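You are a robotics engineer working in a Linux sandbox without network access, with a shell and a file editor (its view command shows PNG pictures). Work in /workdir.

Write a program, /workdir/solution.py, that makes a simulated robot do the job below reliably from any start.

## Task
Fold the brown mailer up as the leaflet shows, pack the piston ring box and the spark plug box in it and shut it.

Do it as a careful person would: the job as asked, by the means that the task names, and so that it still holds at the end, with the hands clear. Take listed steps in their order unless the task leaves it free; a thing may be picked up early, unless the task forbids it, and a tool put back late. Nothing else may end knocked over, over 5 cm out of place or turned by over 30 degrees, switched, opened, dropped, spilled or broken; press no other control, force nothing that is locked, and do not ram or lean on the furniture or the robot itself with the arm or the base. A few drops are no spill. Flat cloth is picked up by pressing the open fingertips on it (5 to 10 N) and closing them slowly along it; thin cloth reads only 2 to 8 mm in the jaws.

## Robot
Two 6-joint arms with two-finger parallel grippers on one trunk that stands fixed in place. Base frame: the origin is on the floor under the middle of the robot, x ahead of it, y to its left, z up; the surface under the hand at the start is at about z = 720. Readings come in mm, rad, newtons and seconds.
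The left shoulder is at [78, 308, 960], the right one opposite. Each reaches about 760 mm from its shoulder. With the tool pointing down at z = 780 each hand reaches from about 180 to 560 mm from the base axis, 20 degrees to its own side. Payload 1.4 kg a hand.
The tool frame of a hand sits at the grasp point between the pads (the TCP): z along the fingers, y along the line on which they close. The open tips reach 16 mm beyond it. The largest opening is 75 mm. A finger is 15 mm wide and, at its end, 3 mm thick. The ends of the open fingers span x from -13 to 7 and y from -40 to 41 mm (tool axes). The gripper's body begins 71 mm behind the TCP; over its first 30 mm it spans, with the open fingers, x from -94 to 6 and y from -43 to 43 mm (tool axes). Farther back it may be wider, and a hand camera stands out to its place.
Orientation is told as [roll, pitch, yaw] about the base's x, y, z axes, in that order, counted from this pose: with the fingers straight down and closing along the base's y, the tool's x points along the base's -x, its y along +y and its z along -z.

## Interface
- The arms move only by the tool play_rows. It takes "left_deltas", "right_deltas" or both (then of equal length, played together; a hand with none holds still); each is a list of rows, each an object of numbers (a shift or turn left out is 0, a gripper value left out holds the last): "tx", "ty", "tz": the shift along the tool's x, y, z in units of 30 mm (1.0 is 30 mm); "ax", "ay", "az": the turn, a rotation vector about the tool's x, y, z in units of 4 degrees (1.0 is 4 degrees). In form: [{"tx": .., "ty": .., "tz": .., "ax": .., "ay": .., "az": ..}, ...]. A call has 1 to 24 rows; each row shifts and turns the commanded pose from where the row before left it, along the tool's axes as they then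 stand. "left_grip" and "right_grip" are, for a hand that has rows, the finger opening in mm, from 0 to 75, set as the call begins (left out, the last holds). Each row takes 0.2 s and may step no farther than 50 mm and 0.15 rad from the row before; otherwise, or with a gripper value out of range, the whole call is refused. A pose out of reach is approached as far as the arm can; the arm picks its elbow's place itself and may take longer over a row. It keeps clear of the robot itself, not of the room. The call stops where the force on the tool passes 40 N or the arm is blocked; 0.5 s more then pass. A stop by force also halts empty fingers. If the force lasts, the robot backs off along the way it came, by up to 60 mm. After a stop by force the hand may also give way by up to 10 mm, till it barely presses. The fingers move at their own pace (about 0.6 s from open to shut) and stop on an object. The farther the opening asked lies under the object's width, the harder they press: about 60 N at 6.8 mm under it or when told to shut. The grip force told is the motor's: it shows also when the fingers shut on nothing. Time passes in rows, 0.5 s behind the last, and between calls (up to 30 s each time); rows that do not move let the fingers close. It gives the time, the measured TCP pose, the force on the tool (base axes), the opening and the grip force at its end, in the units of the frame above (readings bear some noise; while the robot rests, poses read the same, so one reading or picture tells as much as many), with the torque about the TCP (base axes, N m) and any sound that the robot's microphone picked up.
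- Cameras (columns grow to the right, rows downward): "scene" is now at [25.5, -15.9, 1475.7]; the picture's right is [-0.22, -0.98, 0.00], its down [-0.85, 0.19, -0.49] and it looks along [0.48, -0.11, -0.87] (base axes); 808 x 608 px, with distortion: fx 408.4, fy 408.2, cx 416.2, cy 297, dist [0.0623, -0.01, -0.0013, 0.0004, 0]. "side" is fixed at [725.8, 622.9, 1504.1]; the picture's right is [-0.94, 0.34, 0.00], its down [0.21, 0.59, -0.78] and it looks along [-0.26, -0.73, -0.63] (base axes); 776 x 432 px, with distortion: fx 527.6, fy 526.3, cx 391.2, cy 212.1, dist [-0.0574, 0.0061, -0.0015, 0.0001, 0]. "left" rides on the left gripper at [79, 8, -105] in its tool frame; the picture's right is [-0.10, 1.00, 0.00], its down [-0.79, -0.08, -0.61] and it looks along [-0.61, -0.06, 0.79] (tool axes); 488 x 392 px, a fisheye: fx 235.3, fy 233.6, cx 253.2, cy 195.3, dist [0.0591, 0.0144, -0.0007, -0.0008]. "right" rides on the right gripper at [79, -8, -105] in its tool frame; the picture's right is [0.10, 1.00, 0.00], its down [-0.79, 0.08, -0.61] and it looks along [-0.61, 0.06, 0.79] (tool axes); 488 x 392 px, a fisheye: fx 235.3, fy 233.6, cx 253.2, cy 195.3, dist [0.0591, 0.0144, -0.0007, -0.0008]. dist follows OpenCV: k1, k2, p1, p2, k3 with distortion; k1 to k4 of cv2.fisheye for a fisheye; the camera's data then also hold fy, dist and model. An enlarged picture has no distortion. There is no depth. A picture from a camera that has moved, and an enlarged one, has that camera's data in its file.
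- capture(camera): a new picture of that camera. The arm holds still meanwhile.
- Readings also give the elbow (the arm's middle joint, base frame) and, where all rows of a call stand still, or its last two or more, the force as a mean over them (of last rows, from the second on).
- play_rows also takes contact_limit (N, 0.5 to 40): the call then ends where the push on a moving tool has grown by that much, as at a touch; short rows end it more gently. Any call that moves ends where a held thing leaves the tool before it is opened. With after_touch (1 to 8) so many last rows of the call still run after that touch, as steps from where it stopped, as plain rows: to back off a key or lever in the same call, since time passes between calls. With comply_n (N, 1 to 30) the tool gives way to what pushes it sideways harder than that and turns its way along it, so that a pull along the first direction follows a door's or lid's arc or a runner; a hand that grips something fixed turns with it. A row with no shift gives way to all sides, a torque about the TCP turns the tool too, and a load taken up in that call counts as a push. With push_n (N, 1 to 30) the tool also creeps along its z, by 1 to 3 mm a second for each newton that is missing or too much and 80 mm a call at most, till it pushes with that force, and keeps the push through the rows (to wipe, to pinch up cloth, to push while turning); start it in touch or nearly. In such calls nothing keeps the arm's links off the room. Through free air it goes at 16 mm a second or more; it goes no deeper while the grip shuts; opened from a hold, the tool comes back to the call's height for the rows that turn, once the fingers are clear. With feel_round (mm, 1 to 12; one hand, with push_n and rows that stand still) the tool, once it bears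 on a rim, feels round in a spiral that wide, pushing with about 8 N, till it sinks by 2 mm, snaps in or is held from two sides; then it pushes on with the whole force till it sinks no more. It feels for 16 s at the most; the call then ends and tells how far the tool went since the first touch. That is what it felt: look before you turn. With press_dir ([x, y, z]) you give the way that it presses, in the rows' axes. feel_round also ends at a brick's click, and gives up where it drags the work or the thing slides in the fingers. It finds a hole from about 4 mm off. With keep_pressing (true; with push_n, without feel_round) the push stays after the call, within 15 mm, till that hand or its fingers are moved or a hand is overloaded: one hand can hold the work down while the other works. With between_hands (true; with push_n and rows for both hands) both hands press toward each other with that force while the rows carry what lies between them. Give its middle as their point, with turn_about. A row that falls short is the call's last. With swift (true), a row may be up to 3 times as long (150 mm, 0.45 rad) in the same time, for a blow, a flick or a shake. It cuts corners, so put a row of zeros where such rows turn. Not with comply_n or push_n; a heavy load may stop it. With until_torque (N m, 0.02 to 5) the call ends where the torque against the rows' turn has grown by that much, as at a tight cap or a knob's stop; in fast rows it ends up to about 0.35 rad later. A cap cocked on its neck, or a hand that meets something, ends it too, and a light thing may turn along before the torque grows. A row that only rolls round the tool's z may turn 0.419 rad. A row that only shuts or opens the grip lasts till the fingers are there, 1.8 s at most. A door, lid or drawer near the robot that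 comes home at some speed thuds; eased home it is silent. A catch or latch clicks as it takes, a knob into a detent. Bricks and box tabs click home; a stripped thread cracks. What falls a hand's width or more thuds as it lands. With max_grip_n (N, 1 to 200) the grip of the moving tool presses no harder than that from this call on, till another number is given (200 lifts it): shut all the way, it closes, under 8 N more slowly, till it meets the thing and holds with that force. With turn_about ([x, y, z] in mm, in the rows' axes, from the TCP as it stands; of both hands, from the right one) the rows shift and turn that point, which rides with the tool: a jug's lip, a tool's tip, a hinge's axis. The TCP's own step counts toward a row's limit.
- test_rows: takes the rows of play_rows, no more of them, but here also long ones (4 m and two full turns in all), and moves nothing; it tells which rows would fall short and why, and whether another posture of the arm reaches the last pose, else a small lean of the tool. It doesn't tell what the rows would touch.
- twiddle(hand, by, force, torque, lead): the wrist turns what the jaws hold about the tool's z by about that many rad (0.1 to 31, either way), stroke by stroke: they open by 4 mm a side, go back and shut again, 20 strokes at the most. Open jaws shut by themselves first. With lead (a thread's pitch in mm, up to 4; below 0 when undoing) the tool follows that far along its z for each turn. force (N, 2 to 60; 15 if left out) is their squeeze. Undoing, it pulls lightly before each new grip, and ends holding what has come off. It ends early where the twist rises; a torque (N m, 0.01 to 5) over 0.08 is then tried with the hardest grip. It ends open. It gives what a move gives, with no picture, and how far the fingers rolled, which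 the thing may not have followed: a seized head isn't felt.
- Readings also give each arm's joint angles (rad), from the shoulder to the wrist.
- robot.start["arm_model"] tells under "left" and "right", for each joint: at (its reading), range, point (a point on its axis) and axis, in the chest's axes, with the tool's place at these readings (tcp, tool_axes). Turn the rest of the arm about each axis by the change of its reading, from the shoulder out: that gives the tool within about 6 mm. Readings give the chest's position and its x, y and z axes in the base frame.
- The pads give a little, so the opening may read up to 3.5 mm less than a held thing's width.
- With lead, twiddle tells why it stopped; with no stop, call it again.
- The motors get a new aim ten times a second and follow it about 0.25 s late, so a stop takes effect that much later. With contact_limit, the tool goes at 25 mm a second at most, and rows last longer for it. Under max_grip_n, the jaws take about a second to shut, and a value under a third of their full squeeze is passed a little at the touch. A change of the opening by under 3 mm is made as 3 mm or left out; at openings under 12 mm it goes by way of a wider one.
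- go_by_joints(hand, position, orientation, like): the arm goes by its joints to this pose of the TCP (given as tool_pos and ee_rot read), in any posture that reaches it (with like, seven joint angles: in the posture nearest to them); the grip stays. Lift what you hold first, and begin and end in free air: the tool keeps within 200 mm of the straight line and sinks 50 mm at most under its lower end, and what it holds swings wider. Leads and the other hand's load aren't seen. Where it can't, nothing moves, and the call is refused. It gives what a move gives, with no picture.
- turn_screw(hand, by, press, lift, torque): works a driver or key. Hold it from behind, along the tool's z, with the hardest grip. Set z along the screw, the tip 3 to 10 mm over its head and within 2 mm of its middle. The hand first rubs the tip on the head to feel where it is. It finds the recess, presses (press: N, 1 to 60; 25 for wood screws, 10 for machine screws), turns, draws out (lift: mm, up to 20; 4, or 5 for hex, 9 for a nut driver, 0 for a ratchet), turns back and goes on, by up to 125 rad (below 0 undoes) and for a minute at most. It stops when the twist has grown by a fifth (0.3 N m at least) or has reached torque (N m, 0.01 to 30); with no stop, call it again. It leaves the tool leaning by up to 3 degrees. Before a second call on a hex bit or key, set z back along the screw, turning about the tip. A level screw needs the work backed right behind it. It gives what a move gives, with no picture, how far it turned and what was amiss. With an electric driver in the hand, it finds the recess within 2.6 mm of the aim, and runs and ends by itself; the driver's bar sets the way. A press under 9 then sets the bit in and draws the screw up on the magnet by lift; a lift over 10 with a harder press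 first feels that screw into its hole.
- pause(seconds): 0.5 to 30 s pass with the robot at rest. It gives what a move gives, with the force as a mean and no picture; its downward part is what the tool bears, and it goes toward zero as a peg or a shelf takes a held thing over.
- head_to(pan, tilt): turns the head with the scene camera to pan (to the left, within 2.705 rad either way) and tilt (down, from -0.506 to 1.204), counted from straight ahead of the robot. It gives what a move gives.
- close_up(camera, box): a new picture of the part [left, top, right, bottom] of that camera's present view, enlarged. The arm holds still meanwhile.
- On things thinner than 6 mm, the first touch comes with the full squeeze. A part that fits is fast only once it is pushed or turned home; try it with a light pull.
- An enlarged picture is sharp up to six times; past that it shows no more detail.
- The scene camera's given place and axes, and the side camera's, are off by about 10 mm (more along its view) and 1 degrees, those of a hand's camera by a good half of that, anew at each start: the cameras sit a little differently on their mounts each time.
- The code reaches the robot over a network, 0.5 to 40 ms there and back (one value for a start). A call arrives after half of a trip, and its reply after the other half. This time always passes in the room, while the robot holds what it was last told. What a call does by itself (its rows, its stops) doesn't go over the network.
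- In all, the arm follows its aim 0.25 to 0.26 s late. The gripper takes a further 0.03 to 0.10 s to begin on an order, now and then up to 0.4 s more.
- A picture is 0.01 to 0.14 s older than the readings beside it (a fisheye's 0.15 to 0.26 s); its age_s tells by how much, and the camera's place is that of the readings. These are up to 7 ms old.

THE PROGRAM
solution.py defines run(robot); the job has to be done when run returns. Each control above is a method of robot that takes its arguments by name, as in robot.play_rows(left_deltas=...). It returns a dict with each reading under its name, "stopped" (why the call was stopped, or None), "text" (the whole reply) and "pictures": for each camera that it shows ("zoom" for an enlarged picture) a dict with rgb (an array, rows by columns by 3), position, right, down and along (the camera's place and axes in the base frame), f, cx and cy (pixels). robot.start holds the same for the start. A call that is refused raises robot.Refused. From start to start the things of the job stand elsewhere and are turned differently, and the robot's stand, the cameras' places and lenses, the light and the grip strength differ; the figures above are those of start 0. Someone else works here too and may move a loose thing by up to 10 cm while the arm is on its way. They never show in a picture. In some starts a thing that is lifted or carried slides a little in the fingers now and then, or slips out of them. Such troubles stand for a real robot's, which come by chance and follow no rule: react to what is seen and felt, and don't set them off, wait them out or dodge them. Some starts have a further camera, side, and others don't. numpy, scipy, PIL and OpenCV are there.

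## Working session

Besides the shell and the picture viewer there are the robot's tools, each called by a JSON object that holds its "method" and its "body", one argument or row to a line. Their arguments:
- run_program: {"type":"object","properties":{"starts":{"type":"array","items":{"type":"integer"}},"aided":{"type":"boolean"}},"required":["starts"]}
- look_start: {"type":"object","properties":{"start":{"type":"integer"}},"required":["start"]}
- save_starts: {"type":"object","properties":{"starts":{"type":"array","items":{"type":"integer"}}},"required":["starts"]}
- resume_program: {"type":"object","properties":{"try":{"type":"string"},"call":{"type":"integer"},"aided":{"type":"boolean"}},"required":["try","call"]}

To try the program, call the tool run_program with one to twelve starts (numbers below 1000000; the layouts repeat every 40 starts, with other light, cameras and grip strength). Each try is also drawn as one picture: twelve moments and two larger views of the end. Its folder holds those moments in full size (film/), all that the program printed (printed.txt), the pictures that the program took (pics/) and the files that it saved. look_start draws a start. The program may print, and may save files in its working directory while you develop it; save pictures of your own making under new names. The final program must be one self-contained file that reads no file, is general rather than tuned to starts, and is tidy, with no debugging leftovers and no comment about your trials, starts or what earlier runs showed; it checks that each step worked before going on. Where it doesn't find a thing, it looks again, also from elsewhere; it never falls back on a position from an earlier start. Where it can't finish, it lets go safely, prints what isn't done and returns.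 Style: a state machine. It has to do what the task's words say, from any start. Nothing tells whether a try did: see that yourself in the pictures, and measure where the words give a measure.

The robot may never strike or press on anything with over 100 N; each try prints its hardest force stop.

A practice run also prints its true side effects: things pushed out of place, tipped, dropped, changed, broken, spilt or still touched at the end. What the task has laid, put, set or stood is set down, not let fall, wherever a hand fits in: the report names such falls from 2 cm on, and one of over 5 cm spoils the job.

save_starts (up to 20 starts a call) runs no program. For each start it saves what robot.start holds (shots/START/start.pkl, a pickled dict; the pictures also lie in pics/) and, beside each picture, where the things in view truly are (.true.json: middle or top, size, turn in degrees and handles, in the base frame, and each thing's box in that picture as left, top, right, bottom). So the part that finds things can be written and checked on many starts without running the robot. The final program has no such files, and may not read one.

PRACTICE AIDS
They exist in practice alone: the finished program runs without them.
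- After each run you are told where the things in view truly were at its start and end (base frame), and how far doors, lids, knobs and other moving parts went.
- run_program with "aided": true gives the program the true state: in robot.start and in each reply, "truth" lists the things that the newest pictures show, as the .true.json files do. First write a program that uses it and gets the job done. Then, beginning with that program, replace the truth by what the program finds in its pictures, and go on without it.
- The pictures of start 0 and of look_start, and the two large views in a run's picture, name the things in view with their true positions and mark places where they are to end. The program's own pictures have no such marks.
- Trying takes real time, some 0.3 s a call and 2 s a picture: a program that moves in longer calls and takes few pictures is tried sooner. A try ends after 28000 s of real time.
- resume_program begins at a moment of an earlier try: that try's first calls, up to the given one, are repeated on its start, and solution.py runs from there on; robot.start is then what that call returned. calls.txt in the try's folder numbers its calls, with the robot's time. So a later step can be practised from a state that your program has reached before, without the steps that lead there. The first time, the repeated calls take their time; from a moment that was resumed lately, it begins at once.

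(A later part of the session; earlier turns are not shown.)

```bash
cd /workdir; ls; ls src dev; wc -l src/*.py
```

```text
dev
pics
runs
shots
solution.py
src
start0
view
dev:
__pycache__
addstate.py
base.py
build.py
cal.py
cal2.py
cal3.py
chk.py
dry.py
dry2.py
exp.py
fing.py
geo.py
kin.py
lab.py
ld.py
model.py
mont.py
mount.py
opt.py
rect.py
see.py
selfcol.pkl
selfcol.py
selfcol0.pkl
selffit.py
seq.py
sol.py
stiff.py
tops.py
vis.py
wrap.py

src:
p1_arm.py
p2_mailer.py
p3_sight.py
p4_motion.py
p5_job.py
  300 src/p1_arm.py
  168 src/p2_mailer.py
  456 src/p3_sight.py
  286 src/p4_motion.py
  506 src/p5_job.py
 1716 total
```

```bash
cd /workdir; cat src/p5_job.py
```

```text
# ------------------------------------------------------------------ the job

WORK_YAW = -90
TO_FRONT, TO_BACK = 270, 90
DRAG_POINTS = [(0, 0), (0, 158), (0, 232)] + [(side * x, y) for side in (LEFT, RIGHT) for x, y in
                                              ((180, 0), (115, 0), (102, -77), (102, 77), (97, 163))]


SETTING_TIME = 12
FLAP_END, FORK_GAP, ROLL_GAP = 207.8, 40, 52


@dataclass
class Stroke:
    """How the left hand pushes a panel round; the right hand does it mirrored.

    A row gives the hinge's angle, the point of the blank that is touched, and the hand's lean there.
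    """
    moment: float
    rows: tuple

    def at(self, angle):
        angles, *columns = np.transpose(self.rows)
        return [np.interp(angle, angles, column) for column in columns]

    def point(self, angle, side):
        return self.at(angle)[:2] * vec(-side, 1)

    def axes(self, angle, side):
        toward, tilt, camera = self.at(angle)[2:]
        return lean(toward, tilt, camera) if side == LEFT else lean(180 - toward, tilt, 180 - camera)


BACK_WALL = Stroke(220, ((20, -52, 222, 35, 55, 305), (60, -52, 222, 25, 62, 295), (100, -52, 222, 17, 64, 287),
                         (135, -52, 145, 10, 48, 280), (152, -52, 120, 10, 35, 275)))
FRONT_WALL = Stroke(160, ((40, 20, -78, 52, 31, 199), (85, 20, -94, 34, 43, 217), (120, 20, -94, 31, 39, 234),
                          (152, 20, -94, 48, 33, 238)))
FRONT_EAR = Stroke(36, ((0, -118, -78, 0, 32, 290), (75, -118, -78, 25, 27, 270), (150, -118, -78, 20, 20, 270)))
BACK_EAR = Stroke(36, ((0, -118, 78, 22, 50, 255), (75, -118, 78, 38, 42, 280), (150, -118, 78, 82, 35, 260)))


def across_side(side, inward, backward):
    """Fingers that close across a side wall, their tips tilted toward the middle and toward the lid."""
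    return about(X, backward) @ lean(outward(-side), inward, TO_FRONT)


def side_angles(side, outer, top, inner):
    return {sided(side, "outer wall"): outer, sided(side, "wall top"): top, sided(side, "inner wall"): inner}


def outward(side):
    """The bearing of one side in the mailer's frame."""
    return 0 if side == RIGHT else 180


def shovel_spot(side, angle):
    """The shut fingers under a side flap, whose end lies on them."""
    tilt, backward, force = (np.interp(angle, (15, 45, 70, 92), values) for values in
                             ((50, 42, 30, 14), (8, 14, 20, 24), (0.3, 1, 1.2, 1.2)))
    axes = across_side(side, tilt, backward)
    place, panel = on_panel(sided(side, "inner wall"), side_angles(side, angle, 0, 0), side * FLAP_END, -24)
    return Spot(place, axes, force * panel[:, 2], pad(axes, 14, -side * X) - 22 * Z)


def roll_spot(side, top):
    """The inner finger of the open hand behind the inner wall, to push it over the ears."""
    axes = across_side(side, np.interp(top, (0, 45, 90), (14, 8, 0)), 24)
    spot = against(side_angles(side, 91, top, 0), (side * 189, -18), axes, np.interp(top, (0, 25), (1.2, 2.8)))
    return replace(spot, tip=pad(axes, ROLL_GAP, -side * X))


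def hold_spot(side):
    """The hand astride the front wall, which it keeps a little short of upright to let the inner wall pass."""
    return Spot(vec(side * 48, -51.8, 31), about(X, 2.5) @ lean(outward(-side), 25, outward(side)))


def astride_spot(side, x, z, down=0.0):
    return Spot(vec(side * x, -18, z), across_side(side, 0, 24), -down * Z)


def pad(axes, gap, toward):
    """The end of the pad of that finger which lies toward a direction."""
    return TIP + Y * np.sign(axes[:, 1] @ toward) * gap / 2


def between(first, last, share):
    return Mailer(first.centre + (last.centre - first.centre) * share,
                  first.yaw + wrapped(last.yaw - first.yaw) * share)


class Job(Watcher):
    def __init__(self, robot):
        super().__init__(robot)
        self.parcels = [Parcel("piston ring box", vec(66, 55, 16), True), Parcel("spark plug box", vec(85, 24, 20), False)]
        self.state = "find"
        self.pinning = None

    def run(self):
        setbacks = 0
        while self.state != "done":
            try:
                self.state, setbacks = self.step(), 0
            except Setback as reason:
                setbacks += 1
                print(f"setback at {self.state}: {reason}")
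                if setbacks > self.patience:
                    return
                self.recover()

    patience = 3

    def recover(self):
        """Lets go, takes both hands out of the work and looks at everything anew."""
        for arm in sorted(self.arms.values(), key=lambda arm: SIDES[arm.name] == -(self.pinning or 0)):
            arm.start_over()
            if arm.goal.point[2] < BENCH + 140:
                self.set_grip(arm, min(75, arm.gap + 20))
                self.move(arm, [arm.goal.shifted(-40 * arm.goal.axes[:, 2])])
        self.pinning = None
        for parcel in self.parcels:
            parcel.held = False
        for arm in self.arms.values():
            self.rest(arm)
        self.look_at_parcels()

    def step(self):
        return getattr(self, self.state)()

    # -------------------------------------------------------------- making room

    def find(self):
        self.survey()
        normal, offset = self.edge
        places = [vec(x, y, BENCH) for x in range(400, 470, 5) for y in range(-120, 45, 5)]
        places = [place for place in places if (Mailer(place, WORK_YAW).to_base(FLOOR_CORNERS) @ normal).min() > offset + 12]
        self.target = Mailer(min(places, key=lambda place: np.hypot(2.5 * (place[0] - 400), place[1] - 20)), WORK_YAW)
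        for arm in self.arms.values():
            self.calibrate(arm)
        return "park"

    def room_at(self, arm, spot, gap):
        """How comfortable a spot is for an arm: below 0 it is out of reach or too near the trunk."""
        margin = arm.margin(spot)
        if margin < 0.08:
            return margin - 0.08
        balls = arm_balls(arm.name, arm.joints_for(spot), gap)
        return min(margin - 0.08, (gap_to_trunk(balls) - 20) / 100, (self.gap_to_back(balls) - 10) / 100, 0.25)

    def grasp_spot(self, parcel, camera, tilt):
        """The hand across a box, its tips tilted away from the camera's side."""
        point = vec(*parcel.centre[:2], BENCH + 4 + 6 * np.sin(np.radians(tilt))) - heading(camera) * tilt / 6
        return Spot(point, lean(camera + 180, tilt, camera))

    def grasps(self, parcel, tilts):
        """The ways to take a box, as (arm, camera bearing, tilt), the best first."""
        found = []
        for arm, quarter, tilt in product(self.arms.values(), range(4), tilts):
            if parcel.size[1 - quarter % 2] > 70:
                continue
            spot = self.grasp_spot(parcel, parcel.yaw + 90 * quarter, tilt)
            room = min(self.room_at(arm, where, 75) for where in (spot, spot.shifted(45 * Z)))
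            if room > 0:
                found.append((room - abs(tilt - 20) / 200 - quarter % 2 * 0.3, arm, parcel.yaw + 90 * quarter, tilt))
        return [way[1:] for way in sorted(found, key=lambda way: -way[0])]

    def out_of_the_way(self, parcel, centre):
        x, y, _ = self.target.from_base(centre)
        radius = np.linalg.norm(parcel.size[:2]) / 2
        if y < 185 + radius and abs(x) < 310 + radius:
            return False
        ball = vec(*centre[:2], BENCH, radius)[None]
        return all(min(between(self.mailer, self.target, share).gaps_to(ball).values()) > 18
                   for share in np.linspace(0, 1, 5))

    def parking_spot(self, parcel, arm, tilt):
        """The hand's spot at the nearest free place on the bench that is out of the way."""
        normal, offset = self.edge
        base, others = arm_base(arm.name), [other for other in self.parcels if other is not parcel]
        places = [vec(x, y, BENCH) for x in range(400, 720, 15) for y in range(-150, 420, 15)]
        for centre in sorted(places, key=lambda place: np.linalg.norm(place - arm_base("left"))):
            if not 45 < normal @ centre - offset < 350 or any(
                    np.linalg.norm((centre - other.centre)[:2]) < 105 for other in others):
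                continue
            spot = self.grasp_spot(replace(parcel, centre=centre), bearing(base - centre), tilt)
            if self.out_of_the_way(parcel, centre) and self.room_at(arm, spot, 75) > 0:
                return spot
        return None

    def take_parcel(self, parcel, arm, camera, tilt):
        spot = self.grasp_spot(parcel, camera, tilt)
        self.travel(arm, spot.shifted(45 * Z), grip=75)
        view = self.sight(arm)
        found, score = fit_parcel(view, view.camera(self.belief.state), parcel, 16)
        print("parcel from hand", score, found.centre - parcel.centre, found.yaw - parcel.yaw)
        if score > GOOD_PARCEL:
            camera += wrapped(found.yaw - parcel.yaw, 90)
            parcel.centre, parcel.yaw = found.centre, found.yaw
            spot = self.grasp_spot(parcel, camera, tilt)
        self.move(arm, [spot.shifted(20 * Z)])
        self.settle(arm, 2)
        self.move(arm, [spot])
        self.settle(arm, 2)
        self.set_grip(arm, 0, squeeze=14)
        self.tell(arm, "gripped")
        parcel.held = True

    def park(self):
        for parcel in self.parcels:
            if self.out_of_the_way(parcel, parcel.centre) and self.grasps(parcel, [30]):
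                continue
            for arm, camera, tilt in self.grasps(parcel, [10, 20, 30, 40, 48]):
                place = self.parking_spot(parcel, arm, tilt)
                if place is not None:
                    break
            print(parcel.name, arm.name, camera, tilt, place.point)
            self.take_parcel(parcel, arm, camera, tilt)
            self.move(arm, [arm.goal.shifted(32 * Z), place.shifted(32 * Z), place.shifted(5 * Z)], pace=25)
            self.move(arm, [replace(place, force=-2 * Z)], pace=4)
            self.tell(arm, "down")
            self.set_grip(arm, 75)
            parcel.held, parcel.centre = False, vec(*place.tcp[:2], parcel.centre[2])
            self.move(arm, [place.shifted(45 * Z)])
            self.rest(arm)
            self.look_at_parcel(parcel)
            print(parcel.centre, parcel.yaw)
        return "drag"

    def drag_spots(self, arm, point, swing, poses):
        """One fingertip on a point of the blank, for each of the blank's poses; the hand leans, to be soft."""
        spots = []
        for pose in poses:
            place = pose.to_base(vec(*point, CARD))
            away = bearing(place - arm_base(arm.name))
            spots.append(standing(place, lean(away + swing, 42, away + 180)))
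        return spots

    def drag_holds(self, poses):
        """For both arms the spots from which they can slide the blank through the poses."""
        choices = []
        for arm in self.arms.values():
            holds = []
            for point, swing in product(DRAG_POINTS, (-90, -45, 0, 45, 90)):
                spots = self.drag_spots(arm, point, swing, poses)
                holds.append((min(self.room_at(arm, spot, 0) for spot in spots), point, swing, spots))
            holds = sorted(holds, key=lambda hold: -hold[0])[:20]
            choices.append([(*hold[:3], [arm_balls(arm.name, arm.joints_for(spot), 0) for spot in hold[3]]) for hold in holds])

        def merit(pair):
            left, right = pair
            apart = min(gap_between(*balls) for balls in zip(left[3], right[3]))
            spread = np.linalg.norm(np.subtract(left[1], right[1]))
            return min(left[0], right[0], (apart - 40) / 100, (spread - 150) / 500) + spread / 5000

        return [hold[1:3] for hold in max(product(*choices), key=merit)]

    def slide(self, paths):
        """Both fingertips press on the blank and carry it along their paths."""
        commands = {}
        for arm, spots in paths.items():
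            pulls = [unit(new.point - old.point) * min(3.3, 1.1 * row + 1) for row, (old, new) in enumerate(zip(spots, spots[1:]))]
            commands[arm] = [arm.step_to(replace(spot, force=pull - 6 * Z)) for spot, pull in zip(spots, pulls + pulls[-1:])]
        self.play_together(commands)

    def drag(self):
        for _ in range(4):
            way = self.target.centre - self.mailer.centre
            if np.linalg.norm(way) < 15 and abs(wrapped(self.target.yaw - self.mailer.yaw)) < 3:
                break
            poses = [between(self.mailer, self.target, share) for share in np.linspace(0, 1, 21)]
            holds = zip(self.arms.values(), self.drag_holds(poses[::5]))
            paths = {arm: self.drag_spots(arm, *hold, poses) for arm, hold in holds}
            for arm, spots in paths.items():
                self.travel(arm, spots[0].shifted(45 * Z), grip=0)
                self.sight(arm)
            for arm, spots in paths.items():
                self.touch_down(arm, spots[0], 6)
            self.slide(paths)
            for arm in paths:
                self.tell(arm, "dragged")
            ends = {arm: arm.spot(arm.goal.tip).point * (1, 1, 0) + spots[-1].point * Z for arm, spots in paths.items()}
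            self.play_together({arm: arm.follow([replace(arm.goal, point=end + up * Z, force=-down * Z)
                                                 for up, down in ((0, 4), (8, 0), (40, 0))], 15) for arm, end in ends.items()})
            for arm in paths:
                self.rest(arm)
            self.search_mailer()
            self.look()
        return "back_wall"

    # -------------------------------------------------------------- strokes

    def pin(self, side, spot, gap, force=16):
        """Holds the mailer down with one hand."""
        arm = self.arms[side]
        self.unpin()
        self.make_way(self.other(arm))
        self.travel(arm, self.mailer.placed(spot.shifted(-25 * spot.axes[:, 2])), grip=gap)
        self.sight(arm)
        self.touch_down(arm, self.mailer.placed(spot), force)
        self.tell(arm, "pin")
        self.pinning = side

    def make_way(self, arm):
        side = SIDES[arm.name]
        self.travel(arm, self.mailer.placed(Spot(vec(-side * 215, -20, 150), lean(0, 0, 270 - side * 20))))

    def unpin(self):
        if self.pinning:
            arm, self.pinning = self.arms[self.pinning], None
            self.move(arm, [arm.goal.shifted(0 * Z), arm.goal.shifted(15 * Z)])

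    def catch_edge(self, arm, spot, out, push):
        """Lands the outer finger beside an edge of the flat card and presses its pad on that edge."""
        landing = spot.shifted(4.5 * out)
        self.travel(arm, self.mailer.placed(landing.shifted(30 * Z)), grip=FORK_GAP)
        self.sight(arm)
        self.work(arm, [landing.shifted(7 * Z)])
        self.settle(arm)
        self.work(arm, [replace(landing, force=-4 * Z)], pace=2.5)
        self.work(arm, [replace(spot, force=-down * Z - push * out) for down in (4, 3, 2, 1)], pace=2)

    def lift_ear(self, arm, ear, point):
        """Friction carries the ear's edge up with the pad that presses on it."""
        axes, push, path = lean(0, 10, TO_FRONT), 3.6, []
        tip = pad(axes, FORK_GAP, -X)
        self.catch_edge(arm, Spot(vec(*point, 0), axes, tip=tip), -X, push)
        for angle in steps(0, 42, 6):
            place, panel = on_panel(ear, {**self.mailer.angles, ear: angle}, *point)
            path.append(Spot(place - Z, axes, panel @ (0.8 * min(1, angle / 15) * Z + push * X), tip))
        self.work(arm, path, pace=5)
        self.work(arm, [path[-1].shifted(0 * Z), path[-1].shifted(-18 * X)])
        self.expect({ear: 17})
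        self.look()

    def push(self, side, hinge, stroke, aim, goal):
        """Pushes a panel on to `aim` and holds it there a while, so that its hinge springs back to about `goal`."""
        def spot(angle, effort=0.0, off=0.0):
            point = stroke.point(angle, side)
            lever = np.linalg.norm(np.cross(vec(*point, 0) - PANELS[hinge].pivot, PANELS[hinge].axis))
            return against({**self.mailer.angles, hinge: angle}, point, stroke.axes(angle, side), effort * stroke.moment / lever, off)

        arm, now = self.arms[side], self.mailer.angles[hinge]
        first = spot(now, off=10)
        self.travel(arm, self.mailer.placed(first.shifted(-35 * first.axes[:, 2])), grip=0)
        self.sight(arm)
        self.work(arm, [first])
        self.settle(arm, 2.5)
        self.work(arm, [spot(angle, min(1, (angle - now) / 50)) for angle in steps(now, aim, 7)], pace=14)
        self.tell(arm, "pushed")
        self.peek("pushed")
        self.call("pause", seconds=SETTING_TIME)
        last = spot(goal, off=10)
        self.work(arm, [spot(angle) for angle in steps(aim, goal, 12)] + [last, last.shifted(-35 * last.axes[:, 2])], pace=16)
        self.expect({hinge: (2 * goal + now) / 3}, 8 + abs(goal - now) / 4)
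        self.look()

    def crease(self, side, hinge, stroke, enough):
        for _ in range(2):
            if self.mailer.angles[hinge] < enough:
                self.push(side, hinge, stroke, 152, 87)

    # -------------------------------------------------------------- folding

    def ear_hold(self, wall, side, wall_angle, ear_angle, swivel, depth=26.0):
        """The hand astride an ear, its fingers turned by `swivel` toward the wall's foot."""
        end = 1 if wall == "back wall" else -1
        ear = sided(side, wall.replace("wall", "ear"))
        place, axes = on_panel(ear, {wall: wall_angle, ear: ear_angle}, side * (EAR_HINGE + depth), end * 79)
        swivelled = axes @ about(Z, end * side * swivel)
        return Spot(place, np.c_[-swivelled[:, 1], side * swivelled[:, 2], -side * swivelled[:, 0]])

    def raise_wall(self, wall):
        """The left ear, lifted a little, is the handle by which a flat wall is bent up."""
        def hold(angle, depth=26.0):
            return self.ear_hold(wall, LEFT, angle, 33, np.interp(angle, [10, 45, 88], [0, 21, 38]), depth)

        arm, end = self.arms[LEFT], 1 if wall == "back wall" else -1
        ear = sided(LEFT, wall.replace("wall", "ear"))
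        self.pin(RIGHT, standing(vec(0, 5 * end, CARD), lean(150, 28, 0)), 0, 20)
        if self.mailer.angles[ear] < 10:
            self.lift_ear(arm, ear, (-128.4, end * 75))
        gap, axes = 30, self.ear_hold(wall, LEFT, 0, 30, 0).axes
        under = [Spot(vec(x, end * 79, z), axes, tip=pad(axes, gap, -Z)) for x, z in ((-150, 22), (-136, 4.5), (-112, 4.5))]
        self.travel(arm, self.mailer.placed(under[0]), grip=gap)
        self.sight(arm)
        self.work(arm, under[1:2])
        self.settle(arm)
        self.work(arm, under[2:] + [hold(0)], pace=6)
        self.set_grip(arm, 2)
        self.work(arm, [hold(angle) for angle in steps(0, 90, 6)], pace=8)
        self.call("pause", seconds=5)
        self.work(arm, [hold(angle) for angle in steps(90, 46, 8)], pace=8)
        self.set_grip(arm, 20)
        self.work(arm, [hold(46).shifted(-45 * hold(46).axes[:, 2])])
        self.expect({wall: 36, ear: 20})
        self.look()

    def pin_flap(self, side):
        if self.pinning != side or self.arms[side].gap < 60:
            self.pin(side, standing(vec(side * 190, 0, CARD), lean(outward(-side), 28, outward(side))), 66, 18)

    def back_wall(self):
        if self.mailer.angles["back wall"] < 30:
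            self.raise_wall("back wall")
            return "back_wall"
        self.pin_flap(RIGHT)
        self.crease(LEFT, "back wall", BACK_WALL, 77)
        return "front_wall"

    def front_wall(self):
        if self.mailer.angles["front wall"] < 30:
            self.raise_wall("front wall")
            return "front_wall"
        self.pin_flap(RIGHT)
        self.crease(LEFT, "front wall", FRONT_WALL, 77)
        return "left_ears"

    def ears(self, side):
        self.pin_flap(-side)
        self.crease(side, sided(side, "front ear"), FRONT_EAR, 78)
        self.crease(side, sided(side, "back ear"), BACK_EAR, 78)

    def left_ears(self):
        self.ears(LEFT)
        return "right_ears"

    def right_ears(self):
        self.ears(RIGHT)
        return "square_up"

    def square_up(self):
        self.pin_flap(LEFT)
        self.push(RIGHT, "back wall", BACK_WALL, 97, 84)
        self.push(RIGHT, "front wall", FRONT_WALL, 94, 84)
        return "hold_left"

    def hold(self, side):
        """One hand takes the mailer by its front wall and presses it on the bench."""
        arm, spot = self.arms[side], hold_spot(side)
        self.unpin()
        self.make_way(self.other(arm))
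        self.travel(arm, self.mailer.placed(spot.shifted(55 * Z - 4 * Y)), grip=36)
        self.sight(arm)
        self.work(arm, [spot])
        self.settle(arm)
        self.set_grip(arm, 0, squeeze=40)
        self.move(arm, [replace(arm.spot(), force=-12 * Z)])
        self.tell(arm, "hold")
        self.pinning = side

    def tip_up(self, level, angles):
        """The holding hand turns the mailer about the edge of its own side."""
        edge, axis = self.mailer.to_base(self.pinning * HALF_WIDTH * X), self.mailer.axes @ Y * self.pinning
        self.move(self.arms[self.pinning], [Spot(edge + about(axis, angle) @ (level.point - edge), about(axis, angle) @ level.axes)
                                            for angle in angles])

    def hold_left(self):
        self.hold(LEFT)
        self.peek("hold")
        return "raise_right"

    def raise_side(self, side):
        arm, holder = self.arms[side], self.arms[-side]
        under = shovel_spot(side, 15).shifted(0 * Z)
        self.travel(arm, self.mailer.placed(under.shifted(45 * side * X + 25 * Z)), grip=0)
        self.sight(arm)
        self.work(arm, [under.shifted(40 * side * X)])
        level = holder.goal
        self.tip_up(level, (0, 3, 6, 9, 11))
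        self.peek("tipped")
        self.work(arm, [under])
        self.tip_up(level, (8, 4, 0))
        self.move(holder, [level])
        self.peek("under")
        self.work(arm, [shovel_spot(side, angle) for angle in steps(15, 92, 6)], pace=12)
        self.tell(arm, "raised")
        self.call("pause", seconds=SETTING_TIME)
        self.peek("raised")

    def raise_right(self):
        self.raise_side(RIGHT)
        return "roll_right"

    def roll_side(self, side):
        arm = self.arms[side]
        self.work(arm, [roll_spot(side, angle) for angle in steps(0, 78, 8)], grip=ROLL_GAP)
        self.peek("t78")
        self.work(arm, [roll_spot(side, 90)])
        self.settle(arm, 2)
        self.work(arm, [astride_spot(side, 65, 52, 3), astride_spot(side, 63, 28, 3)], pace=6)
        self.tell(arm, "astride")
        self.peek("astride")
        for gap in (42, 32, 22, 14):
            self.work(arm, [astride_spot(side, 87.5 - gap / 2, 28, 2)] * 2, grip=gap)
            self.tell(arm, "closing")
        self.peek("closed")
        self.set_grip(arm, 0, squeeze=30)
        self.tell(arm, "squeezed")
        self.peek("squeezed")

    def roll_right(self):
        self.roll_side(RIGHT)
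        return "done"


def run(robot):
    Job(robot).run()
```

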